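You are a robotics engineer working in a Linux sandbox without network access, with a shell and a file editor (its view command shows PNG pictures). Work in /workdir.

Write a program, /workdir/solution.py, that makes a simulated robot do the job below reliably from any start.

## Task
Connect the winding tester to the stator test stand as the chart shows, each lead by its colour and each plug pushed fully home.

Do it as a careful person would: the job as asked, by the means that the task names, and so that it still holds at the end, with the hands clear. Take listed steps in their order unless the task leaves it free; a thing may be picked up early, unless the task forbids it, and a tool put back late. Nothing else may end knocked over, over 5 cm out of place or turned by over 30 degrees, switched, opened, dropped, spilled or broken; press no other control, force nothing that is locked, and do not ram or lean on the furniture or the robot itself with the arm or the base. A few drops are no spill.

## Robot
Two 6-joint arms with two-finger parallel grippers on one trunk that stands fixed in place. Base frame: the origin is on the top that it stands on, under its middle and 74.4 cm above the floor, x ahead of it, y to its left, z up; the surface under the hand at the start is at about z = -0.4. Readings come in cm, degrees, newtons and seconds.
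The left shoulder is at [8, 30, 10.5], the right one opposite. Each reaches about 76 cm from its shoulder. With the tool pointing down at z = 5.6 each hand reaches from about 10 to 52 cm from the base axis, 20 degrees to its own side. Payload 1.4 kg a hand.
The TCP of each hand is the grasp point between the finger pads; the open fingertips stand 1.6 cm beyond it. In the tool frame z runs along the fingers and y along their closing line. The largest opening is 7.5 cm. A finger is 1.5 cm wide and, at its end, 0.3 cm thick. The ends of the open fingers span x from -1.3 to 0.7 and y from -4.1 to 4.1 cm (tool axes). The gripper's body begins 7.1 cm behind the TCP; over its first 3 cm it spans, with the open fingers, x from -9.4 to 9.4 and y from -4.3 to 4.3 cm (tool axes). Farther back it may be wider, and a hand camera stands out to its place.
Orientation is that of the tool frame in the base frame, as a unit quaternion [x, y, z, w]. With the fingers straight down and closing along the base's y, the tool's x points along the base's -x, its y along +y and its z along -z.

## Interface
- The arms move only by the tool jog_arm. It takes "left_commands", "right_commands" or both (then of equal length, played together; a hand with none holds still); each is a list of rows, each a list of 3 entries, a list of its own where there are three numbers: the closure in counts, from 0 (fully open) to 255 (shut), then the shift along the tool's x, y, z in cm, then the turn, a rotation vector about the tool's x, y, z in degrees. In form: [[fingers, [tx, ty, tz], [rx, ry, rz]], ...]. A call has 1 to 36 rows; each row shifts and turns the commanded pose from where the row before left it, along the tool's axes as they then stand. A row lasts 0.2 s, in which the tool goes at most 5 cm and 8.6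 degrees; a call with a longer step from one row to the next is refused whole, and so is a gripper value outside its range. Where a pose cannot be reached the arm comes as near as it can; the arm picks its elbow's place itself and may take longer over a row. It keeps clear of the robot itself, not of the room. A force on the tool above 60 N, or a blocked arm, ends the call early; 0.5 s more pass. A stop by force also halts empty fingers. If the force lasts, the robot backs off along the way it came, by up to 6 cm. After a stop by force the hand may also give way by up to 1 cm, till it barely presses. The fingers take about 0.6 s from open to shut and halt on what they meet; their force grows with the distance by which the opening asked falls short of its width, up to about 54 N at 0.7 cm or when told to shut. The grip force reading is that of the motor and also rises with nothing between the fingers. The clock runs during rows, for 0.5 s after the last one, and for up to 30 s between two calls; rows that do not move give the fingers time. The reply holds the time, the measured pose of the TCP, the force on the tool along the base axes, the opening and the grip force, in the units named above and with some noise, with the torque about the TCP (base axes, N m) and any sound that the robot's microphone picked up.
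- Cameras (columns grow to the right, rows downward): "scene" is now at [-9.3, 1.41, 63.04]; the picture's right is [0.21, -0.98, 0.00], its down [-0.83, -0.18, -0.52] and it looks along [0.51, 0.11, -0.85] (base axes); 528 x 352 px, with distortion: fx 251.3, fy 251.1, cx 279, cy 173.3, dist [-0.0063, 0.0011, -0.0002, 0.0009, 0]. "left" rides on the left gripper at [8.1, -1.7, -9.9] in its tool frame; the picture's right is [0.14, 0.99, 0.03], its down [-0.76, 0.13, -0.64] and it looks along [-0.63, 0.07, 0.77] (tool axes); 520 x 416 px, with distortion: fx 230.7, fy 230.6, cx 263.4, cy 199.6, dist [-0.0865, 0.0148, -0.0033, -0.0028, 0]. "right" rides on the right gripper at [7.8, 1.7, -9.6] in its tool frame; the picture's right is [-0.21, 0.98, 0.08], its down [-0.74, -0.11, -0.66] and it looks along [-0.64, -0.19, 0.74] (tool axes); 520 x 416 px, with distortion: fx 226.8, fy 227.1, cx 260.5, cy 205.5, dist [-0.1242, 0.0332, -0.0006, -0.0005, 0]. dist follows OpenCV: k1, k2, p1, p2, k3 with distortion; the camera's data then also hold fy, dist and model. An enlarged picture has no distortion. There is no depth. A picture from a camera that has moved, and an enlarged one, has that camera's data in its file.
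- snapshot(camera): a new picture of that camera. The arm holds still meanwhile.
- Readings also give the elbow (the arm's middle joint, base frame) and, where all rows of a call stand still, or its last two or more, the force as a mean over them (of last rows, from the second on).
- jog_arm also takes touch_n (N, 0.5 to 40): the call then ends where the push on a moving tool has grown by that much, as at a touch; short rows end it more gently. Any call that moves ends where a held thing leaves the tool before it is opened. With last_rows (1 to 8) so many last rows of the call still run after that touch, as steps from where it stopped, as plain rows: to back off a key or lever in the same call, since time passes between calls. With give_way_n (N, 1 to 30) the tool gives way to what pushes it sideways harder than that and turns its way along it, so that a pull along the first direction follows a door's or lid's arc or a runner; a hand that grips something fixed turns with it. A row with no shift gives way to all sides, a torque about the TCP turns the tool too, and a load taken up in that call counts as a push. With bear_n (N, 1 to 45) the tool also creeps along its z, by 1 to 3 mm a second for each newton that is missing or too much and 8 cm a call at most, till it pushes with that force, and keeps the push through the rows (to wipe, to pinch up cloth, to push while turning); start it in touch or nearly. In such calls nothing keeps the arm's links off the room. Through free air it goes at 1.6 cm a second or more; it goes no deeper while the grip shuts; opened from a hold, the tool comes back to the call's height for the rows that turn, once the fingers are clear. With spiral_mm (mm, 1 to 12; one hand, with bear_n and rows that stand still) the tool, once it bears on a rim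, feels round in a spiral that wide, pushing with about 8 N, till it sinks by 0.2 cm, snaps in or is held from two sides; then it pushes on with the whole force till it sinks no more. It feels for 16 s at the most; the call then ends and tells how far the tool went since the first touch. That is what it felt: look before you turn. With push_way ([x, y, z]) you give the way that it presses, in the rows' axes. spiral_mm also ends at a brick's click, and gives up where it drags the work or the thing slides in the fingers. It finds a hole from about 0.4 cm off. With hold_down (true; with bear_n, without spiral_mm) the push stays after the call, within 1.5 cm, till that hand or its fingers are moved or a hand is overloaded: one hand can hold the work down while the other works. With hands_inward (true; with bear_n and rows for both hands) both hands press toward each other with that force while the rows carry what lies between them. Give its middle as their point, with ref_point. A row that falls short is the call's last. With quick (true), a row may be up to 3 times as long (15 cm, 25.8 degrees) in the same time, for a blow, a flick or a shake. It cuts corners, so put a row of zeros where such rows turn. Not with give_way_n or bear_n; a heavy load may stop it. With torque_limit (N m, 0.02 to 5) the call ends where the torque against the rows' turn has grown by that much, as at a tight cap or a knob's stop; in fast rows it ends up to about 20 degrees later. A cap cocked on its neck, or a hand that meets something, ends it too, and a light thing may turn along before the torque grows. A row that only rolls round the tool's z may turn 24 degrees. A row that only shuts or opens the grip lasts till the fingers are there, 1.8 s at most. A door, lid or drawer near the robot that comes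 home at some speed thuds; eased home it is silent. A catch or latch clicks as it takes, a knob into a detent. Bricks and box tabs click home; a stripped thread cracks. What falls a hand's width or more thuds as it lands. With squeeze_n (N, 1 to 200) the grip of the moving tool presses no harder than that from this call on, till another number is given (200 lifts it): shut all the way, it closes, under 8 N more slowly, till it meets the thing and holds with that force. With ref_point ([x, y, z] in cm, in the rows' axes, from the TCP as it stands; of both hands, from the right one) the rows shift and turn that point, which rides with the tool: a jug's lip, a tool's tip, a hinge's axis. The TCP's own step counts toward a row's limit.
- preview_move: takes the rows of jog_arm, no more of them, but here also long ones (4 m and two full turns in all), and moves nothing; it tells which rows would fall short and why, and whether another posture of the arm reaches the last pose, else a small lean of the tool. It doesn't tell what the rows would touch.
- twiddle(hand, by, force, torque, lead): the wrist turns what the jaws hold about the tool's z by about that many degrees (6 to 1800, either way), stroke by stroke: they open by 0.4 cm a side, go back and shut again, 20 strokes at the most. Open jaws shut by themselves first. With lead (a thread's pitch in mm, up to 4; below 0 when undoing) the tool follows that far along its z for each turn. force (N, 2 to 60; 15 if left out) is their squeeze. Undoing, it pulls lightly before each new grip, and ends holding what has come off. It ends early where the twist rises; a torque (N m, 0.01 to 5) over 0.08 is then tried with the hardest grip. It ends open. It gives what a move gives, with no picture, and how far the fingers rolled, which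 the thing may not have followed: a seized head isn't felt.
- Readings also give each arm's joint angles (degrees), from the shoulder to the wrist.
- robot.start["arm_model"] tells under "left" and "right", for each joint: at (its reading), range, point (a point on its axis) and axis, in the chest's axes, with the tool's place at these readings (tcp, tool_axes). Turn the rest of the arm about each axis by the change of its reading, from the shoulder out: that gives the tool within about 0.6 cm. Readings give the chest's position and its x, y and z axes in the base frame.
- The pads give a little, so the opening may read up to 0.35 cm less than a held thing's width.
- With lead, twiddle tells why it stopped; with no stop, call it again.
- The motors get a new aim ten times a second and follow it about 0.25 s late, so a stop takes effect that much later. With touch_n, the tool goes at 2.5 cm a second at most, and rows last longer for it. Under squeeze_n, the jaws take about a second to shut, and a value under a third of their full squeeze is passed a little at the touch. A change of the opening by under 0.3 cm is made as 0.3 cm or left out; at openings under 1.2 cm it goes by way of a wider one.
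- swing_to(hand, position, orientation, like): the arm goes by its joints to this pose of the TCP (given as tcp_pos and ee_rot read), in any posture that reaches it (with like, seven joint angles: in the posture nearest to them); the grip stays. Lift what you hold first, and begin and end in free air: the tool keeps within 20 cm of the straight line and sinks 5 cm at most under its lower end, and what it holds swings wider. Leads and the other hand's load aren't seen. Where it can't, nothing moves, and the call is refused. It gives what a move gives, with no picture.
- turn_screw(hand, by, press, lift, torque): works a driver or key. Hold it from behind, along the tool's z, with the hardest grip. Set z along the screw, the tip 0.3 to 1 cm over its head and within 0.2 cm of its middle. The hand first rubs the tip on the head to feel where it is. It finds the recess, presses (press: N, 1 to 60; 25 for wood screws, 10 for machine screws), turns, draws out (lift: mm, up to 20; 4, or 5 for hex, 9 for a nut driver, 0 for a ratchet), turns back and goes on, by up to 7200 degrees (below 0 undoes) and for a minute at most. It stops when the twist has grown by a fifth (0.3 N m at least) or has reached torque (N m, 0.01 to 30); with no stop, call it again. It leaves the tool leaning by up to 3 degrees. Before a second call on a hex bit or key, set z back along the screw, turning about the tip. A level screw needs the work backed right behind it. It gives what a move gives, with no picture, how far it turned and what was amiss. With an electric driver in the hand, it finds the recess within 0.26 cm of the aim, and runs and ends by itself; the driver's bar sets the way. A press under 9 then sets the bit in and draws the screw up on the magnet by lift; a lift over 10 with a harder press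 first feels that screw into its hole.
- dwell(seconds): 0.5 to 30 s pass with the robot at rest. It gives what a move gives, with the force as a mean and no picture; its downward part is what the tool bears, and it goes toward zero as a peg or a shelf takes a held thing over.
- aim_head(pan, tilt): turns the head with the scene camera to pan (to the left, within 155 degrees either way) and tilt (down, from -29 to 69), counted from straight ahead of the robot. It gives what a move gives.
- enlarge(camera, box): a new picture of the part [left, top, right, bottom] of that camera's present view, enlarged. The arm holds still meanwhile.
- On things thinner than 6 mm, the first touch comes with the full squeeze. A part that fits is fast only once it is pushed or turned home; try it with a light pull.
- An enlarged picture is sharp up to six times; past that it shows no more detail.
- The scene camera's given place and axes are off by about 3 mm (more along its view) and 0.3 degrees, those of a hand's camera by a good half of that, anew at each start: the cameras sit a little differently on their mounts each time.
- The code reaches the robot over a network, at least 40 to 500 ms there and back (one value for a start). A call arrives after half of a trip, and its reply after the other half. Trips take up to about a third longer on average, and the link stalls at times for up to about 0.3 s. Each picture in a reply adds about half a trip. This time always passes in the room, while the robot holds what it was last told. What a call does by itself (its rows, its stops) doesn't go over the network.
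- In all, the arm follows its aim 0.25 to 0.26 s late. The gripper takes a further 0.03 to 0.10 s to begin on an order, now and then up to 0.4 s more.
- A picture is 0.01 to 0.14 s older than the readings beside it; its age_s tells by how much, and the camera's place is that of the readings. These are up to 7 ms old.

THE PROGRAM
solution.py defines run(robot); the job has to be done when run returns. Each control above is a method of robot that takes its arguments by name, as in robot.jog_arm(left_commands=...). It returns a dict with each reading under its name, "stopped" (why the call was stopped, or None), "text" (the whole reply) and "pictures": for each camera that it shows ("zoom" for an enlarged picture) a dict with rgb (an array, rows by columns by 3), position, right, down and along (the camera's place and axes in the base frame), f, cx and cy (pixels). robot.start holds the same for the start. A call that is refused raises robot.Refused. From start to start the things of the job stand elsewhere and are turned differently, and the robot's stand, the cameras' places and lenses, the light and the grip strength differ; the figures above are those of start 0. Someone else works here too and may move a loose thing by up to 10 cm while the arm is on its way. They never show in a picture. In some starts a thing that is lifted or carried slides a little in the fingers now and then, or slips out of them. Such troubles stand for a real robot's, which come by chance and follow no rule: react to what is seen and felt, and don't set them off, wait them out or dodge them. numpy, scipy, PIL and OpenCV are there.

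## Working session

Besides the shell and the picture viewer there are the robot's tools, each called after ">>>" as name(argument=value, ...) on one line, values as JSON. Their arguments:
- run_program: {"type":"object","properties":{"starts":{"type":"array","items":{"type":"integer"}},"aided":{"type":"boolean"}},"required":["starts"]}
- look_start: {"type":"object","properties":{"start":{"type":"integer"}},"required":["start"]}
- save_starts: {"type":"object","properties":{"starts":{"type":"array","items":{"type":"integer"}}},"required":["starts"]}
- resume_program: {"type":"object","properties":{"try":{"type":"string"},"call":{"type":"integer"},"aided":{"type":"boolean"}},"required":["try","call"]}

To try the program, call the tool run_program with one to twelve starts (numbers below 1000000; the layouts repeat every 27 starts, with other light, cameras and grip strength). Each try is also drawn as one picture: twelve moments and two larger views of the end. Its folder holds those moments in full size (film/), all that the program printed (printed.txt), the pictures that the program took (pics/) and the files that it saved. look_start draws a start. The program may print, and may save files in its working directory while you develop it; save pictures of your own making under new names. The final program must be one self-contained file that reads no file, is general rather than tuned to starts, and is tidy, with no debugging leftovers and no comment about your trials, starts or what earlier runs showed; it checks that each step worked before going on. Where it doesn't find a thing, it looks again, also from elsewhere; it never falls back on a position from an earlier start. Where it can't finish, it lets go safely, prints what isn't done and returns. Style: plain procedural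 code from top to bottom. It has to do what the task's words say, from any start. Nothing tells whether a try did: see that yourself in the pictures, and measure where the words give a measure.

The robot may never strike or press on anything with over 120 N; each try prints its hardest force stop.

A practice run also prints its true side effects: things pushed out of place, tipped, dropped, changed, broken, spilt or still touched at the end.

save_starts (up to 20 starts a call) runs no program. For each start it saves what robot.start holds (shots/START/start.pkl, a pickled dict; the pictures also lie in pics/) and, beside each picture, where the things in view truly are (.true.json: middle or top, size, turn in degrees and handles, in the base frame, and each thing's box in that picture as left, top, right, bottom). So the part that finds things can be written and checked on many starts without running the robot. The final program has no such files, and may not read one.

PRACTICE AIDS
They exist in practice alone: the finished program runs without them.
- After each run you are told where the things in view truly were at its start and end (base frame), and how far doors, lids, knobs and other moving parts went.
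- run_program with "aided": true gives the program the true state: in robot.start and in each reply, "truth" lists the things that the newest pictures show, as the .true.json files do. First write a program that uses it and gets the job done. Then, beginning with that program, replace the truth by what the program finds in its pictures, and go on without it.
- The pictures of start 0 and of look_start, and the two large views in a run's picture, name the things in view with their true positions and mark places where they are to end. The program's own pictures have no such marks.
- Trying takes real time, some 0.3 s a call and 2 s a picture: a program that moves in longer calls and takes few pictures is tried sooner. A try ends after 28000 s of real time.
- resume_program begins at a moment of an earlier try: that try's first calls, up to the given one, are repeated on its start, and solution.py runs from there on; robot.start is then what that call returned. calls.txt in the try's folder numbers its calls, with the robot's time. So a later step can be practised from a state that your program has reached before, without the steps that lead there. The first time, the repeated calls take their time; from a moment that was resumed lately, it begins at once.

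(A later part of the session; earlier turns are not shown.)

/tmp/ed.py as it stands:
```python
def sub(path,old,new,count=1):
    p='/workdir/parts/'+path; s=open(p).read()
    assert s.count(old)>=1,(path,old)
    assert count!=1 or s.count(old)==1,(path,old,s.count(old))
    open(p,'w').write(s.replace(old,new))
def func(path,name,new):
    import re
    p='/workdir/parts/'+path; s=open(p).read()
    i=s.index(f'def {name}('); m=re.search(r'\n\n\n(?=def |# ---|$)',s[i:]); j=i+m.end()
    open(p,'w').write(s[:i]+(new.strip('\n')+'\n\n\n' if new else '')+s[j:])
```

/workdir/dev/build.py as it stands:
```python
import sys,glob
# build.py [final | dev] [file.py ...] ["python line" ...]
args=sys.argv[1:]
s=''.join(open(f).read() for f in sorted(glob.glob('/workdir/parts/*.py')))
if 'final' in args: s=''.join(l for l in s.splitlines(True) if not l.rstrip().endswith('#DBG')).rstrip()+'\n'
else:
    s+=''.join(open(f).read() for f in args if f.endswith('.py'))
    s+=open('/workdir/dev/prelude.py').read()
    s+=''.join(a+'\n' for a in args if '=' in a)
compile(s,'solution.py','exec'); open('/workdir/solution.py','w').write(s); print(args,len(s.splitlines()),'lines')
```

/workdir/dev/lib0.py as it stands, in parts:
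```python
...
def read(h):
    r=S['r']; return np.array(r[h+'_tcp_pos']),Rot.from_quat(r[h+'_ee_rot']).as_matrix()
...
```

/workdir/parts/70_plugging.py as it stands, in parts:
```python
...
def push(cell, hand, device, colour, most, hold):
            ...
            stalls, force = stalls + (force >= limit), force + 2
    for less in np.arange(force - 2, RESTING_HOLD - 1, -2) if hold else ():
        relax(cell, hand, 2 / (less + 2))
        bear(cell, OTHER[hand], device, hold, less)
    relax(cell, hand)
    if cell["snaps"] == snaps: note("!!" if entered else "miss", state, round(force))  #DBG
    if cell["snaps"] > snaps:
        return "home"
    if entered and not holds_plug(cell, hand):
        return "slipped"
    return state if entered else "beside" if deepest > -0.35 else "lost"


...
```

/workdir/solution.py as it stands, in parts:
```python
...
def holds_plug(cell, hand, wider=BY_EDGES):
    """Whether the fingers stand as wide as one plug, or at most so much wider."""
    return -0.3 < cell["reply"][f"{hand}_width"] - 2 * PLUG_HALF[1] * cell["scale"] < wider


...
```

```bash
cd /workdir; cat > /tmp/e.py <<'E'
exec(open('/workdir/dev/ed.py').read())
sub('70_plugging.py','''    if entered and not holds_plug(cell, hand):
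        return "slipped"
''','''    if not holds_plug(cell, hand):
        return "slipped" if entered else "lost"
''')
E
python3 /tmp/e.py; python3 dev/lint.py; python3 dev/build.py final; grep -nE "DBG|note\(|keep\(|keep_map|amend\(|checkpoint|open\(|pickle|print\(" solution.py; grep -nE "#" solution.py | cut -c1-150; sed -n '/^def advance_lead/,$p' solution.py; rm -rf dev/parts_052; cp -r parts dev/parts_052; df -h /workdir | tail -1; free -m | head -2
```

```text
unused ['run'] dups []
run UNDEFINED {'refusal'}
long []
DEV run UNDEFINED {'refusal'}
['final'] 2296 lines
2293:        print(f"Not done: the tester is not connected to the stand, because {amiss}.")
2296:            print(f"Not done: the {colour} lead is not home in the {device['kind']}.")
34:# The blocks that make up a device: front, rear, width and height. The stand has a panel, a foot, wires and the stator.
42:# How much wider than a plug the fingers stand if they hold it so.
89:# The level that the head camera's pictures are laid on. Each hand learns the work's true height by its own camera.
101:# ---------------------------------------------------------------- geometry
151:# ---------------------------------------------------------------- pictures
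233:# ---------------------------------------------------------------- the two panels
234:# A panel's frame lies at its middle socket: x into the device, y to the left, z up.
409:# ---------------------------------------------------------------- the plugs
410:# A plug's frame lies in the middle of its body: x toward the pin, z up.
612:# ---------------------------------------------------------------- the arms
613:# Each arm has the maker's model, in which rows are commanded, and a fitted one,
614:# which tells where the hand truly is among the things that the head camera has seen.
852:# ---------------------------------------------------------------- keeping clear
985:# ---------------------------------------------------------------- looking
1144:# ---------------------------------------------------------------- the chart
1227:# ---------------------------------------------------------------- picking up and laying down
1228:# A grip is the tool's pose in the frame of a plug that lies on the bench.
1512:# ---------------------------------------------------------------- plugging in
1513:# A tip is the place of the pin's end, counted from the socket's mouth in the panel's axes.
1514:# A plug in a socket is "short" till it snaps "home".
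1515:# If it later looks loose it is "doubted", till a push has "proved" it.
1891:# ---------------------------------------------------------------- leads that are caught
2067:# ---------------------------------------------------------------- the job
def advance_lead(cell, colour, layings, fumbles):
    """Plugs one end of a lead in, or lays it ready for that. False if neither came off.

    A failure before the plug gets to its socket is a fumble. Fingers that come up empty reach lower the next time."""
    for device in unfinished(cell, colour):
        if colour in device["plugged"]:
            return press_again(cell, plugging_hand(cell, device, colour), device, colour)
    devices = open_devices(cell, colour)
    plugs = sorted(seek_plugs(cell, colour, len(devices)), key=lambda plug: -plug[0][1])
    if len(plugs) < len(devices):
        devices = [min(devices, key=lambda device: abs(device["pose"][0][1] - plug[0][1])) for plug in plugs]
    plans = [(*plan_end(cell, device, colour, plug), device, plug) for device, plug in zip(devices, plugs)]
    _, hand, grip, plugger, device, plug = max(plans, key=lambda plan: plan[0], default=[None] * 6)
    if not hand:
        tug_lead(cell, colour)
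        return False
    done, fumbled = False, True
    plug = take(cell, hand, colour, plug, grip or plugging_grip(cell))
    if plug:
        slip_out(cell, hand, colour, plug)
    if plug and lift(cell, hand):
        spots = free_spots(cell, colour, plug)
        spring = np.sign(heading(plug[1][:, 0])) * min(20 + 12 * layings[colour], 50)
        usable = hand == plugger and holds_plug(cell, hand, SQUARELY) and cell[hand]["held"][1][1, 1] > 0
        spot = usable and grip and choose_spot(cell, hand, spots, hand, [plugging_grip(cell)], 0)
        if not usable or grip and not spot:
            layings[colour] += 1
            done = lay_ready(cell, hand, spots, plugger, spring) and layings[colour] < 3
        elif not grip or set_down(cell, hand, spot) and tip_back(cell, hand, colour) and lift(cell, hand):
            layings[colour], fumbled = 0, False
            done = plug_in(cell, hand, device, colour)
            if cell[hand]["held"] and holds_plug(cell, hand):
                lay_ready(cell, hand, spots, plugging_hand(cell, device, colour), spring)
    elif cell["reply"][f"{hand}_width"] < 0.2:
        cell[hand]["lower"] = min(cell[hand]["lower"] + 0.3, 0.6)
    let_go(cell, hand)
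    fumbles[colour] = fumbles[colour] + (not done) if fumbled else 0
    return done


def learn_work_place(cell):
    """Finds the devices, reads the chart and learns where the hands truly are. Tells what is amiss, or None."""
    if not survey_devices(cell):
        return "the tester and the test stand were not both found"
    if not read_chart(cell):
        return "the chart could not be read"
    for hand in HANDS:
        cell[hand]["sightings"] = []
        placed = calibrate(cell, hand) or calibrate(cell, hand)
        park(cell, hand)
        if not placed:
            return f"the {hand} hand's camera did not find the panels"
    return None


def free_leads(cell):
    """Draws out any lead that a device stands on. True if there was one, so that the device now stands otherwise."""
    for count in range(4):
        look_round(cell)
        pinned = pinned_lead(cell)
        if not pinned or count == 3:
            return count > 0
        pull_free(cell, *pinned)


def connect_leads(cell):
    """Goes from lead to lead, with a look round after each step, till all are home or none can be helped."""
    setbacks, layings, fumbles = (dict.fromkeys(COLOURS, 0) for _ in range(3))
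    returns = 0
    for _ in range(MOST_STEPS):
        look_round(cell)
        if stand_astray(cell) and returns < 4:
            put_back(cell)
            returns += 1
        if not next_lead(cell, setbacks, layings):
            check_seats(cell)
        colour = next_lead(cell, setbacks, layings)
        if not colour:
            break
        if not advance_lead(cell, colour, layings, fumbles):
            setbacks[colour] += 1
            if fumbles[colour] == 3:
                fumbles[colour] = 0
                look_round(cell)
                tug_lead(cell, colour)
        elif not layings[colour]:
            for hand in HANDS:
                cell[hand].update(tried=[], lower=0.0)


def run(robot):
    cell = {"robot": robot, "reply": robot.start, "table": BENCH_LEVEL, "devices": {}, "snaps": 0,
            "lenses": {camera: as_view(picture) for camera, picture in robot.start["pictures"].items()}}
    for hand in HANDS:
        cell[hand] = new_arm(robot.start, hand)
    for hand in HANDS:
        park(cell, hand)
    try:
        amiss = learn_work_place(cell) or free_leads(cell) and learn_work_place(cell)
        if not amiss:
            connect_leads(cell)
    except robot.Refused as refusal:
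        amiss = f"the robot refused a call ({refusal})"
    for hand in HANDS:
        let_go(cell, hand)
        park(cell, hand)
    if amiss:
        print(f"Not done: the tester is not connected to the stand, because {amiss}.")
    for colour in COLOURS:
        for device in unfinished(cell, colour):
            print(f"Not done: the {colour} lead is not home in the {device['kind']}.")
/dev/vda        252G   20G   62G  25% /
               total        used        free      shared  buff/cache   available
Mem:            3983         409        3427          13         406        3574
```

```bash
cd /workdir; python3 dev/build.py final; grep -c DBG solution.py; md5sum solution.py; cp solution.py dev/final_052.py
```

```text
['final'] 2296 lines
0
78e8ac3d351968ae9a892a143ddfecf3  solution.py
```

>>> run_program(starts=[100,101,102,104,105,106,107,108,109,110])

```text
start 100: the program ran to its end; ended at 2530 s after 1494 calls; force stops 0; side effects: none; picture: runs/052_start100/film.png
truly, at the start (base frame, cm): red test lead middle [29.7, -4.0, -0.5]; red plug middle [36.6, 19.8, -0.1], turned 29.0 degrees; red plug middle [23.6, -28.9, -0.1], turned 29.0 degrees; yellow test lead middle [19.2, -12.9, -0.5]; yellow plug middle [24.2, 11.5, -0.1], turned 172.0 degrees; blue test lead middle [42.0, 0.7, -0.4]; blue plug middle [52.3, 24.3, -0.1], turned 42.0 degrees; blue plug middle [32.1, -23.3, -0.1], turned -8.0 degrees; black test lead middle [26.6, -0.7, -0.5]; black plug middle [30.9, 25.1, -0.1], turned 156.0 degrees; black plug middle [22.3, -26.4, -0.1], turned -81.0 degrees; green test lead middle [36.4, -8.7, -0.5]; green plug middle [39.2, 14.1, -0.1], turned 154.0 degrees; green plug middle [30.1, -31.8, -0.1], turned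 -37.0 degrees; stator test stand middle [45.6, -28.4, 6.4], turned -101.0 degrees; phase separator middle [34.7, 50.5, 4.1], turned -98.0 degrees
truly, at the end (base frame, cm): red test lead middle [33.0, -3.6, 0.8]; red plug middle [45.5, 12.5, 3.1], turned -89.0 degrees; red plug middle [40.8, -23.0, 3.1], turned 76.0 degrees; yellow test lead middle [32.0, -7.6, 1.0]; yellow plug middle [44.9, 8.3, 3.1], turned -85.0 degrees; yellow plug middle [39.7, -27.2, 3.2], turned -104.0 degrees; blue test lead middle [32.6, -10.6, 1.3]; blue plug middle [44.4, 4.0, 3.1], turned 83.0 degrees; blue plug middle [38.6, -31.3, 3.1], turned 125.0 degrees; black test lead middle [30.6, -16.0, 0.9]; black plug middle [43.9, -0.2, 3.1], turned -89.0 degrees; black plug middle [37.4, -35.4, 3.1], turned 100.0 degrees; green test lead middle [33.9, -12.2, 1.9]; green plug middle [43.4, -4.5, 3.1], turned 68.0 degrees; green plug middle [41.9, -18.9, 3.2], turned 71.0 degrees; phase separator middle [28.3, 51.4, 4.1], turned -98.0 degrees

start 101: the program ran to its end; ended at 1836 s after 1058 calls; force stops 0; side effects: none; picture: runs/052_start101/film.png
truly, at the start (base frame, cm): red test lead middle [27.7, -2.1, 0.0]; red plug middle [30.0, 23.5, 0.4], turned 174.0 degrees; red plug middle [19.1, -25.8, 0.4], turned -28.0 degrees; yellow test lead middle [21.7, 7.7, 0.3]; yellow plug middle [15.7, 31.2, 0.4], turned -177.0 degrees; yellow plug middle [21.7, -13.6, 0.4], turned -58.0 degrees; blue test lead middle [35.3, -9.3, 0.1]; blue plug middle [34.1, 16.1, 0.4], turned 5.0 degrees; blue plug middle [33.5, -34.8, 0.4], turned -28.0 degrees; black test lead middle [20.2, 8.6, 0.2]; black plug middle [28.8, 27.7, 0.4], turned -109.0 degrees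; black plug middle [16.8, -14.9, 0.4], turned -26.0 degrees; green test lead middle [34.7, -5.1, 0.0]; green plug middle [39.0, 20.2, 0.4], turned -177.0 degrees; green plug middle [29.1, -29.9, 0.4], turned -26.0 degrees; stator test stand middle [44.8, -24.4, 6.6], turned -87.0 degrees
truly, at the end (base frame, cm): red test lead middle [32.0, -1.0, 1.5]; red plug middle [43.2, 18.0, 3.5], turned -88.0 degrees; red plug middle [37.3, -20.7, 3.5], turned -83.0 degrees; yellow test lead middle [31.8, -5.2, 2.1]; yellow plug middle [42.8, 13.9, 3.5], turned -79.0 degrees; yellow plug middle [37.5, -24.8, 3.5], turned 24.0 degrees; blue test lead middle [32.5, -9.3, 1.6]; blue plug middle [42.5, 9.9, 3.5], turned -94.0 degrees; blue plug middle [37.7, -28.9, 3.5], turned -97.0 degrees; black test lead middle [31.5, -13.3, 2.5]; black plug middle [42.4, 5.8, 3.5], turned -88.0 degrees; black plug middle [38.0, -32.9, 3.5], turned 165.0 degrees; green test lead middle [29.6, -7.8, 1.1]; green plug middle [42.1, 1.7, 3.5], turned -90.0 degrees; green plug middle [37.1, -16.7, 3.5], turned -113.0 degrees; phase separator middle [28.3, 52.9, 4.6], turned -99.0 degrees

start 102: the program ran to its end; ended at 2122 s after 1023 calls; force stops 0; side effects: none; picture: runs/052_start102/film.png
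truly, at the start (base frame, cm): red test lead middle [33.4, -3.9, -0.1]; red plug middle [37.3, 17.6, 0.3], turned 133.0 degrees; red plug middle [26.2, -25.8, 0.3], turned -46.0 degrees; yellow test lead middle [22.6, 11.8, -0.1]; yellow plug middle [31.4, 34.2, 0.3], turned -109.0 degrees; yellow plug middle [19.7, -10.1, 0.3], turned -146.0 degrees; blue test lead middle [41.5, 9.2, -0.1]; blue plug middle [40.6, 34.5, 0.3], turned -129.0 degrees; blue plug middle [36.4, -15.9, 0.3], turned -21.0 degrees; black test lead middle [27.7, 1.1, -0.1]; black plug middle [36.0, 25.3, 0.3], turned -150.0 degrees; black plug middle [17.0, -22.0, 0.3], turned -77.0 degrees; green test lead middle [43.7, 1.8, -0.1]; green plug middle [51.3, 26.8, 0.4], turned 78.0 degrees; green plug middle [36.9, -23.5, 0.3], turned -54.0 degrees; stator test stand middle [50.1, -19.4, 6.8], turned -103.0 degrees
truly, at the end (base frame, cm): red test lead middle [34.9, 2.0, 1.1]; red plug middle [47.7, 16.6, 3.5], turned -83.0 degrees; red plug middle [43.7, -13.5, 3.5], turned 87.0 degrees; yellow test lead middle [33.1, -0.6, 1.7]; yellow plug middle [47.3, 12.3, 3.5], turned -88.0 degrees; yellow plug middle [42.6, -17.6, 3.5], turned 113.0 degrees; blue test lead middle [33.9, -3.2, 1.0]; blue plug middle [47.0, 8.0, 3.5], turned -94.0 degrees; blue plug middle [41.8, -21.8, 3.5], turned -103.0 degrees; black test lead middle [32.0, -9.0, 1.6]; black plug middle [46.6, 3.8, 3.5], turned -94.0 degrees; black plug middle [40.8, -26.0, 3.5], turned 87.0 degrees; green test lead middle [32.0, -3.5, 1.1]; green plug middle [46.2, -0.5, 3.5], turned -8.0 degrees; green plug middle [44.6, -9.3, 3.5], turned 83.0 degrees; phase separator middle [36.5, 56.2, 4.3], turned -103.0 degrees

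start 104: the program ran to its end; ended at 1692 s after 880 calls; force stops 0; side effects: none; picture: runs/052_start104/film.png
truly, at the start (base frame, cm): red test lead middle [30.5, 0.5, -0.6]; red plug middle [27.6, 26.3, -0.3], turned 178.0 degrees; red plug middle [33.5, -25.3, -0.3], turned 35.0 degrees; yellow test lead middle [27.6, -16.5, -0.6]; yellow plug middle [18.3, 7.7, -0.3], turned -145.0 degrees; yellow plug middle [36.9, -40.8, -0.3], turned -155.0 degrees; blue test lead middle [38.5, 3.0, -0.5]; blue plug middle [38.6, 28.9, -0.3], turned 168.0 degrees; blue plug middle [35.0, -22.7, -0.3], turned -61.0 degrees; black test lead middle [25.3, -2.8, -0.6]; black plug middle [23.4, 22.1, -0.3], turned -145.0 degrees; black plug middle [26.4, -26.7, -0.3], turned -142.0 degrees; green test lead middle [37.3, -11.6, -0.5]; green plug middle [31.9, 12.6, -0.3], turned 0.0 degrees; green plug middle [41.7, -35.3, -0.3], turned -132.0 degrees; stator test stand middle [53.2, -15.6, 5.9], turned -95.0 degrees
truly, at the end (base frame, cm): red test lead middle [34.5, 3.9, 0.8]; red plug middle [43.9, 21.2, 2.8], turned -97.0 degrees; red plug middle [46.2, -10.9, 2.8], turned 124.0 degrees; yellow test lead middle [34.2, -0.2, 0.8]; yellow plug middle [43.1, 17.2, 2.8], turned -96.0 degrees; yellow plug middle [46.0, -15.0, 2.8], turned -102.0 degrees; blue test lead middle [34.2, -1.5, 0.5]; blue plug middle [42.4, 13.1, 2.8], turned -85.0 degrees; blue plug middle [45.5, -19.1, 2.8], turned -135.0 degrees; black test lead middle [33.7, -5.4, 0.8]; black plug middle [41.7, 9.1, 2.8], turned -107.0 degrees; black plug middle [45.3, -23.2, 2.8], turned 110.0 degrees; green test lead middle [34.7, -1.1, 1.4]; green plug middle [40.9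, 5.1, 2.8], turned 75.0 degrees; green plug middle [46.6, -6.8, 2.8], turned 83.0 degrees; phase separator middle [22.6, 47.5, 3.6], turned -83.0 degrees

start 105: the program ran to its end; ended at 1293 s after 883 calls; force stops 0; side effects: none; picture: runs/052_start105/film.png
truly, at the start (base frame, cm): red test lead middle [23.5, 7.9, -0.3]; red plug middle [29.5, 31.2, 0.0], turned -179.0 degrees; red plug middle [13.8, -12.1, 0.0], turned -153.0 degrees; yellow test lead middle [20.2, -0.8, -0.3]; yellow plug middle [21.8, 24.6, 0.0], turned -84.0 degrees; yellow plug middle [18.9, -26.3, 0.0], turned -56.0 degrees; blue test lead middle [34.8, -4.5, -0.3]; blue plug middle [37.9, 19.6, 0.0], turned -149.0 degrees; blue plug middle [31.3, -28.5, 0.0], turned 166.0 degrees; black test lead middle [28.3, -6.2, -0.4]; black plug middle [31.7, 19.4, 0.0], turned -59.0 degrees; black plug middle [28.1, -31.9, 0.0], turned -32.0 degrees; green test lead middle [36.0, -14.8, -0.4]; green plug middle [35.4, 11.2, 0.0], turned 143.0 degrees; green plug middle [36.9, -40.7, 0.0], turned -3.0 degrees; stator test stand middle [44.6, -24.0, 6.1], turned -88.0 degrees
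truly, at the end (base frame, cm): red test lead middle [31.7, -1.3, 0.9]; red plug middle [44.7, 15.1, 3.0], turned -90.0 degrees; red plug middle [37.5, -20.2, 3.1], turned -90.0 degrees; yellow test lead middle [31.1, -5.7, 1.0]; yellow plug middle [44.3, 11.1, 3.0], turned -93.0 degrees; yellow plug middle [37.5, -24.3, 3.1], turned -89.0 degrees; blue test lead middle [31.5, -9.0, 0.7]; blue plug middle [43.8, 7.0, 3.0], turned -91.0 degrees; blue plug middle [37.5, -28.4, 3.0], turned -94.0 degrees; black test lead middle [30.9, -13.8, 0.8]; black plug middle [43.4, 3.0, 3.0], turned -91.0 degrees; black plug middle [37.5, -32.5, 3.0], turned -108.0 degrees; green test lead middle [30.6, -12.6, 0.9]; green plug middle [42.9, -1.0, 3.0], turned -88.0 degrees; green plug middle [37.5, -16.2, 3.0], turned -113.0 degrees; phase separator middle [26.2, 51.9, 4.0], turned -96.0 degrees

start 106: the program ran to its end; ended at 2375 s after 1152 calls; force stops 0; side effects: none; picture: runs/052_start106/film.png
truly, at the start (base frame, cm): red test lead middle [26.6, -1.0, -0.5]; red plug middle [28.4, 24.4, -0.1], turned -151.0 degrees; red plug middle [25.6, -26.6, -0.1], turned -34.0 degrees; yellow test lead middle [18.9, -19.9, -0.5]; yellow plug middle [14.0, 5.7, -0.1], turned 161.0 degrees; blue test lead middle [35.8, -4.2, -0.4]; blue plug middle [39.8, 20.9, -0.1], turned -126.0 degrees; blue plug middle [31.3, -29.0, -0.1], turned 159.0 degrees; black test lead middle [18.0, -7.1, -0.4]; black plug middle [14.3, 17.8, -0.1], turned -148.0 degrees; black plug middle [17.6, -31.6, -0.1], turned -157.0 degrees; green test lead middle [33.5, -18.1, -0.5]; green plug middle [33.5, 8.0, -0.1], turned 175.0 degrees; green plug middle [33.8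, -44.2, -0.1], turned -19.0 degrees; stator test stand middle [45.5, -26.3, 6.3], turned -86.0 degrees; phase separator middle [29.0, 44.3, 3.7], turned -95.0 degrees
truly, at the end (base frame, cm): red test lead middle [31.7, -4.1, 0.6]; red plug middle [43.9, 13.4, 3.1], turned -96.0 degrees; red plug middle [37.7, -22.5, 3.1], turned -86.0 degrees; yellow test lead middle [31.2, -8.1, 1.2]; yellow plug middle [42.9, 9.2, 3.1], turned -93.0 degrees; yellow plug middle [37.8, -26.8, 3.1], turned -152.0 degrees; blue test lead middle [31.1, -12.1, 0.7]; blue plug middle [41.9, 5.0, 3.1], turned -99.0 degrees; blue plug middle [38.2, -31.1, 3.1], turned -88.0 degrees; black test lead middle [30.6, -16.9, 1.7]; black plug middle [41.1, 0.8, 3.1], turned -120.0 degrees; black plug middle [38.5, -35.3, 3.1], turned 105.0 degrees; green test lead middle [29.8, -15.1, 0.8]; green plug middle [40.2, -3.4, 3.1], turned -96.0 degrees; green plug middle [37.3, -18.2, 3.1], turned -89.0 degrees; phase separator middle [23.0, 44.7, 3.7], turned -95.0 degrees

start 107: the program ran to its end; ended at 1583 s after 996 calls; force stops 0; side effects: none; picture: runs/052_start107/film.png
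truly, at the start (base frame, cm): red test lead middle [25.4, 9.6, 0.2]; red plug middle [27.5, 34.8, 0.6], turned -155.0 degrees; red plug middle [27.0, -14.6, 0.6], turned 61.0 degrees; yellow test lead middle [16.8, 4.1, 0.2]; yellow plug middle [19.2, 23.7, 0.6], turned 39.0 degrees; yellow plug middle [13.3, -17.8, 0.6], turned -152.0 degrees; blue test lead middle [37.0, -6.0, 0.3]; blue plug middle [39.4, 19.9, 0.6], turned -9.0 degrees; blue plug middle [34.2, -31.8, 0.6], turned -34.0 degrees; black test lead middle [20.9, -0.9, 0.3]; black plug middle [32.1, 18.9, 0.6], turned -162.0 degrees; black plug middle [22.2, -26.3, 0.6], turned 78.0 degrees; green test lead middle [37.9, 1.5, 0.2]; green plug middle [42.5, 27.0, 0.6], turned -135.0 degrees; green plug middle [32.6, -23.9, 0.6], turned -77.0 degrees; stator test stand middle [45.8, -16.7, 7.0], turned -105.0 degrees
truly, at the end (base frame, cm): red test lead middle [30.6, 6.4, 1.7]; red plug middle [43.8, 19.7, 3.8], turned 83.0 degrees; red plug middle [39.6, -10.6, 3.8], turned 90.0 degrees; yellow test lead middle [29.3, 2.0, 1.7]; yellow plug middle [43.9, 15.4, 3.8], turned -87.0 degrees; yellow plug middle [38.5, -14.7, 3.8], turned 86.0 degrees; blue test lead middle [30.0, -4.0, 1.6]; blue plug middle [43.9, 11.2, 3.8], turned -82.0 degrees; blue plug middle [37.3, -18.8, 3.8], turned 93.0 degrees; black test lead middle [28.4, -6.1, 1.6]; black plug middle [43.9, 6.9, 3.8], turned -80.0 degrees; black plug middle [36.3, -22.9, 3.8], turned 90.0 degrees; green test lead middle [37.3, 0.7, 2.1]; green plug middle [43.9, 2.7, 3.8], turned -90.0 degrees; green plug middle [40.7, -6.5, 3.8], turned 80.0 degrees; phase separator middle [26.2, 56.1, 4.6], turned -96.0 degrees

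start 108: the program ran to its end; ended at 1257 s after 909 calls; force stops 0; side effects: none; picture: runs/052_start108/film.png
truly, at the start (base frame, cm): red test lead middle [29.7, -1.5, -0.1]; red plug middle [34.5, 23.6, 0.3], turned -153.0 degrees; red plug middle [26.2, -25.6, 0.3], turned -176.0 degrees; yellow test lead middle [20.7, 9.7, -0.1]; yellow plug middle [22.8, 35.3, 0.3], turned -173.0 degrees; yellow plug middle [21.7, -16.2, 0.3], turned -83.0 degrees; blue test lead middle [39.3, 8.8, -0.1]; blue plug middle [42.8, 34.1, 0.3], turned -33.0 degrees; blue plug middle [36.8, -16.9, 0.3], turned -56.0 degrees; black test lead middle [24.6, 2.1, -0.1]; black plug middle [28.7, 26.5, 0.3], turned -95.0 degrees; black plug middle [14.0, -19.6, 0.3], turned -178.0 degrees; green test lead middle [33.7, -5.9, 0.0]; green plug middle [44.3, 17.8, 0.3], turned -152.0 degrees; green plug middle [28.9, -30.8, 0.3], turned -33.0 degrees; stator test stand middle [46.5, -19.6, 6.7], turned -96.0 degrees
truly, at the end (base frame, cm): red test lead middle [34.9, 5.3, 1.0]; red plug middle [47.7, 21.8, 3.5], turned -103.0 degrees; red plug middle [39.3, -14.5, 3.5], turned 105.0 degrees; yellow test lead middle [33.5, 1.4, 2.0]; yellow plug middle [46.3, 17.7, 3.5], turned -96.0 degrees; yellow plug middle [38.8, -18.8, 3.5], turned 91.0 degrees; blue test lead middle [33.3, -3.0, 1.1]; blue plug middle [45.1, 13.6, 3.5], turned -101.0 degrees; blue plug middle [38.4, -23.0, 3.5], turned -106.0 degrees; black test lead middle [32.3, -6.7, 1.8]; black plug middle [43.7, 9.5, 3.5], turned -95.0 degrees; black plug middle [38.0, -27.3, 3.5], turned -154.0 degrees; green test lead middle [30.7, -2.2, 1.0]; green plug middle [42.5, 5.4, 3.5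], turned -91.0 degrees; green plug middle [39.6, -10.3, 3.5], turned 99.0 degrees; phase separator middle [29.0, 53.9, 4.6], turned -98.0 degrees

start 109: the program ran to its end; ended at 3470 s after 2052 calls; force stops 0; side effects: none; picture: runs/052_start109/film.png
truly, at the start (base frame, cm): red test lead middle [35.7, 7.6, -0.4]; red plug middle [36.6, 33.5, -0.2], turned -88.0 degrees; red plug middle [36.3, -17.6, -0.1], turned -70.0 degrees; yellow test lead middle [25.3, -1.3, -0.6]; yellow plug middle [15.6, 22.4, -0.2], turned -58.0 degrees; yellow plug middle [28.0, -26.3, -0.2], turned -44.0 degrees; blue test lead middle [41.2, -7.3, -0.6]; blue plug middle [36.1, 18.2, -0.2], turned 20.0 degrees; blue plug middle [46.4, -32.9, -0.2], turned 4.0 degrees; black test lead middle [30.4, 5.8, -0.6]; black plug middle [21.3, 29.9, -0.2], turned 124.0 degrees; black plug middle [33.0, -19.2, -0.2], turned 90.0 degrees; green test lead middle [47.8, 3.7, -0.6]; green plug middle [50.2, 29.6, -0.2], turned 82.0 degrees; green plug middle [45.6, -22.3, -0.2], turned 55.0 degrees; winding tester middle [48.3, 10.4, 4.8], turned -83.0 degrees
truly, at the end (base frame, cm): red test lead middle [37.2, 5.7, 0.6]; red plug middle [42.1, 22.0, 3.0], turned -83.0 degrees; red plug middle [47.3, -11.6, 3.0], turned 105.0 degrees; yellow test lead middle [35.4, -0.9, 0.6]; yellow plug middle [41.8, 17.9, 3.1], turned -93.0 degrees; yellow plug middle [48.0, -15.8, 2.9], turned -92.0 degrees; blue test lead middle [37.4, -4.2, 0.5]; blue plug middle [41.4, 13.7, 3.2], turned -94.0 degrees; blue plug middle [48.7, -19.9, 2.9], turned 112.0 degrees; black test lead middle [35.9, -8.0, 0.6]; black plug middle [41.2, 9.5, 3.2], turned -77.0 degrees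; black plug middle [49.4, -24.0, 2.9], turned 108.0 degrees; green test lead middle [40.8, 0.7, 0.5]; green plug middle [40.9, 5.3, 3.3], turned 85.0 degrees; green plug middle [45.5, -14.9, -0.2], turned 171.0 degrees; phase separator middle [21.1, 50.3, 4.1], turned -81.0 degrees
Not done: the green lead is not home in the stand.

start 110: the program ran to its end; ended at 1721 s after 1112 calls; force stops 0; side effects: none; picture: runs/052_start110/film.png
truly, at the start (base frame, cm): red test lead middle [31.5, 12.7, 0.3]; red plug middle [29.1, 36.9, 0.6], turned -94.0 degrees; red plug middle [27.9, -11.5, 0.5], turned -7.0 degrees; yellow test lead middle [23.0, -2.8, 0.1]; yellow plug middle [20.4, 22.6, 0.5], turned -41.0 degrees; yellow plug middle [19.8, -28.6, 0.5], turned 101.0 degrees; blue test lead middle [40.0, -7.4, 0.1]; blue plug middle [45.7, 16.4, 0.5], turned -76.0 degrees; blue plug middle [35.1, -32.7, 0.5], turned 55.0 degrees; black test lead middle [24.8, 13.8, 0.2]; black plug middle [37.0, 36.8, 0.5], turned -149.0 degrees; black plug middle [12.6, -9.2, 0.5], turned -22.0 degrees; green test lead middle [38.2, -1.0, 0.2]; green plug middle [39.0, 23.4, 0.5], turned -45.0 degrees; green plug middle [27.2, -20.2, 0.5], turned -41.0 degrees; stator test stand middle [47.5, -15.2, 6.7], turned -97.0 degrees
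truly, at the end (base frame, cm): red test lead middle [36.3, 8.7, 1.1]; red plug middle [49.9, 23.8, 3.6], turned -98.0 degrees; red plug middle [40.7, -10.2, 3.6], turned 91.0 degrees; yellow test lead middle [35.1, 3.9, 1.4]; yellow plug middle [49.0, 19.8, 3.6], turned -91.0 degrees; yellow plug middle [40.2, -14.3, 3.6], turned 77.0 degrees; blue test lead middle [38.1, 0.1, 1.9]; blue plug middle [48.0, 15.7, 3.6], turned -86.0 degrees; blue plug middle [39.7, -18.4, 3.6], turned 85.0 degrees; black test lead middle [34.0, -2.9, 1.4]; black plug middle [47.2, 11.7, 3.6], turned -99.0 degrees; black plug middle [39.1, -22.5, 3.6], turned -97.0 degrees; green test lead middle [37.4, 0.8, 1.5]; green plug middle [46.3, 7.6, 3.6], turned 75.0 degrees; green plug middle [41.1, -6.1, 3.6], turned 84.0 degrees; phase separator middle [38.2, 58.4, 4.3], turned -105.0 degrees
```

```bash
cd /workdir; ls runs/052_start109 runs/052_start109/film; cat > /tmp/rows.py <<'E'
import numpy as np
E={100:[(45.5,12.5),(40.8,-23.0),(44.9,8.3),(39.7,-27.2),(44.4,4.0),(38.6,-31.3),(43.9,-0.2),(37.4,-35.4),(43.4,-4.5),(41.9,-18.9)],
101:[(43.2,18.0),(37.3,-20.7),(42.8,13.9),(37.5,-24.8),(42.5,9.9),(37.7,-28.9),(42.4,5.8),(38.0,-32.9),(42.1,1.7),(37.1,-16.7)],
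102:[(47.7,16.6),(43.7,-13.5),(47.3,12.3),(42.6,-17.6),(47.0,8.0),(41.8,-21.8),(46.6,3.8),(40.8,-26.0),(46.2,-0.5),(44.6,-9.3)],
104:[(43.9,21.2),(46.2,-10.9),(43.1,17.2),(46.0,-15.0),(42.4,13.1),(45.5,-19.1),(41.7,9.1),(45.3,-23.2),(40.9,5.1),(46.6,-6.8)],
105:[(44.7,15.1),(37.5,-20.2),(44.3,11.1),(37.5,-24.3),(43.8,7.0),(37.5,-28.4),(43.4,3.0),(37.5,-32.5),(42.9,-1.0),(37.5,-16.2)],
106:[(43.9,13.4),(37.7,-22.5),(42.9,9.2),(37.8,-26.8),(41.9,5.0),(38.2,-31.1),(41.1,0.8),(38.5,-35.3),(40.2,-3.4),(37.3,-18.2)],
107:[(43.8,19.7),(39.6,-10.6),(43.9,15.4),(38.5,-14.7),(43.9,11.2),(37.3,-18.8),(43.9,6.9),(36.3,-22.9),(43.9,2.7),(40.7,-6.5)],
108:[(47.7,21.8),(39.3,-14.5),(46.3,17.7),(38.8,-18.8),(45.1,13.6),(38.4,-23.0),(43.7,9.5),(38.0,-27.3),(42.5,5.4),(39.6,-10.3)],
110:[(49.9,23.8),(40.7,-10.2),(49.0,19.8),(40.2,-14.3),(48.0,15.7),(39.7,-18.4),(47.2,11.7),(39.1,-22.5),(46.3,7.6),(41.1,-6.1)]}
for s,P in E.items():
    P=np.array(P); out=[]
    for row in (P[::2],P[1::2][[4,0,1,2,3]]):
        c=row-row.mean(0); v=np.linalg.svd(c)[2]; out.append(f"off {np.ptp(c@v[1]):.2f} pitch {np.abs(np.diff(c@v[0])).round(1)}")
    print(s,*out)
E
python3 /tmp/rows.py
```

```text
runs/052_start109:
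calls.txt
film
film.png
pics
printed.txt
solution.py

runs/052_start109/film:
00_0s.png
01_69s.png
02_200s.png
03_352s.png
04_607s.png
05_840s.png
06_1275s.png
07_1752s.png
08_2160s.png
09_2523s.png
10_3106s.png
11_3470s.png
100 off 0.09 pitch [4.2 4.3 4.2 4.3] off 0.09 pitch [4.2 4.3 4.2 4.3]
101 off 0.18 pitch [4.1 4.  4.1 4.1] off 0.08 pitch [4.  4.1 4.1 4. ]
102 off 0.07 pitch [4.3 4.3 4.2 4.3] off 0.16 pitch [4.3 4.2 4.3 4.3]
104 off 0.09 pitch [4.1 4.2 4.1 4.1] off 0.17 pitch [4.1 4.1 4.1 4.1]
105 off 0.05 pitch [4.  4.1 4.  4. ] off 0.00 pitch [4.  4.1 4.1 4.1]
106 off 0.16 pitch [4.3 4.3 4.3 4.3] off 0.19 pitch [4.3 4.3 4.3 4.2]
107 off 0.08 pitch [4.3 4.2 4.3 4.2] off 0.11 pitch [4.2 4.2 4.3 4.2]
108 off 0.10 pitch [4.3 4.3 4.3 4.3] off 0.10 pitch [4.2 4.3 4.2 4.3]
110 off 0.10 pitch [4.1 4.2 4.1 4.2] off 0.10 pitch [4.1 4.1 4.1 4.1]
```

View /workdir/runs/052_start109/film.png

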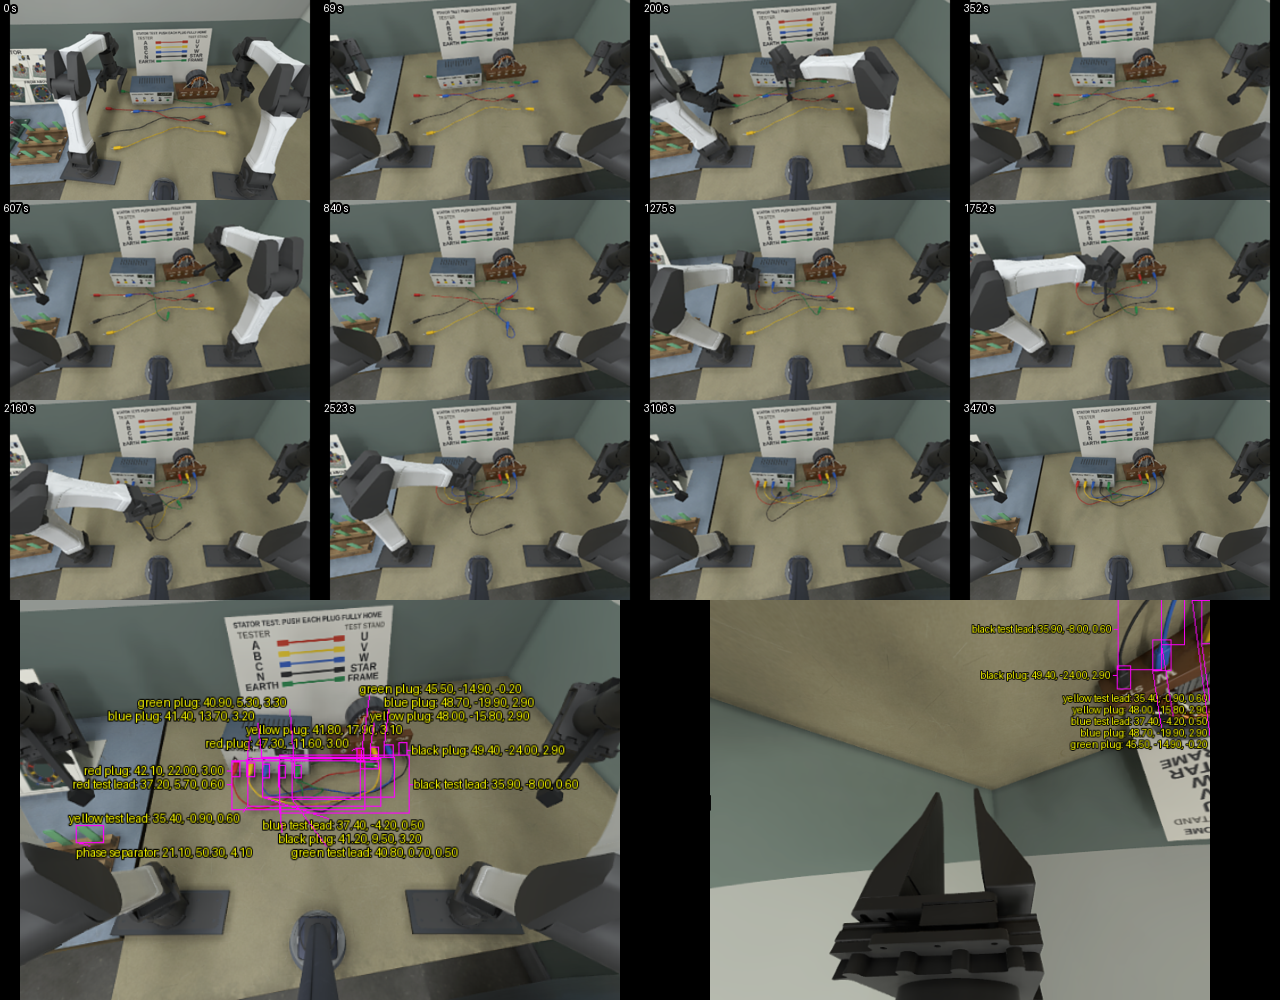

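```bash
cd /workdir; tail -22 runs/052_start105/calls.txt | cut -c1-130; cat > /tmp/end.py <<'E'
import cv2,glob,os,numpy as np
T=[]
for s in (100,101,102,104,105,106,107,108,110,109):
    f=sorted(glob.glob(f'/workdir/runs/052_start{s}/film/*.png'))
    row=[]
    for g in (f[1],f[-1]):
        im=cv2.imread(g); h,w=im.shape[:2]
        im=im[int(.12*h):int(.72*h),int(.25*w):int(.8*w)]
        im=cv2.resize(im,(400,290),interpolation=cv2.INTER_CUBIC)
        cv2.putText(im,f'{s} {os.path.basename(g)[3:-4]}',(4,284),0,.6,(255,255,255),2); row.append(im)
    T.append(np.hstack(row))
cv2.imwrite('/workdir/view/end052.png',np.vstack([np.hstack(T[i:i+2]) for i in range(0,10,2)]))
print(h,w)
E
python3 /tmp/end.py
```

```text
862 1275.6 s jog_arm
863 1281.4 s jog_arm
864 1282.4 s jog_arm
865 1283.9 s jog_arm
866 1285.9 s jog_arm
867 1288.3 s jog_arm
868 1288.3 s enlarge
869 1289.1 s enlarge
870 1290.0 s enlarge
871 1290.1 s enlarge
872 1290.2 s enlarge
873 1290.3 s enlarge
874 1290.4 s enlarge
875 1290.5 s enlarge
876 1291.3 s enlarge
877 1292.1 s enlarge
878 1292.9 s enlarge
879 1293.0 s enlarge
880 1293.0 s enlarge
881 1293.1 s enlarge
882 1293.2 s enlarge
883 1293.3 s enlarge
400 640
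```

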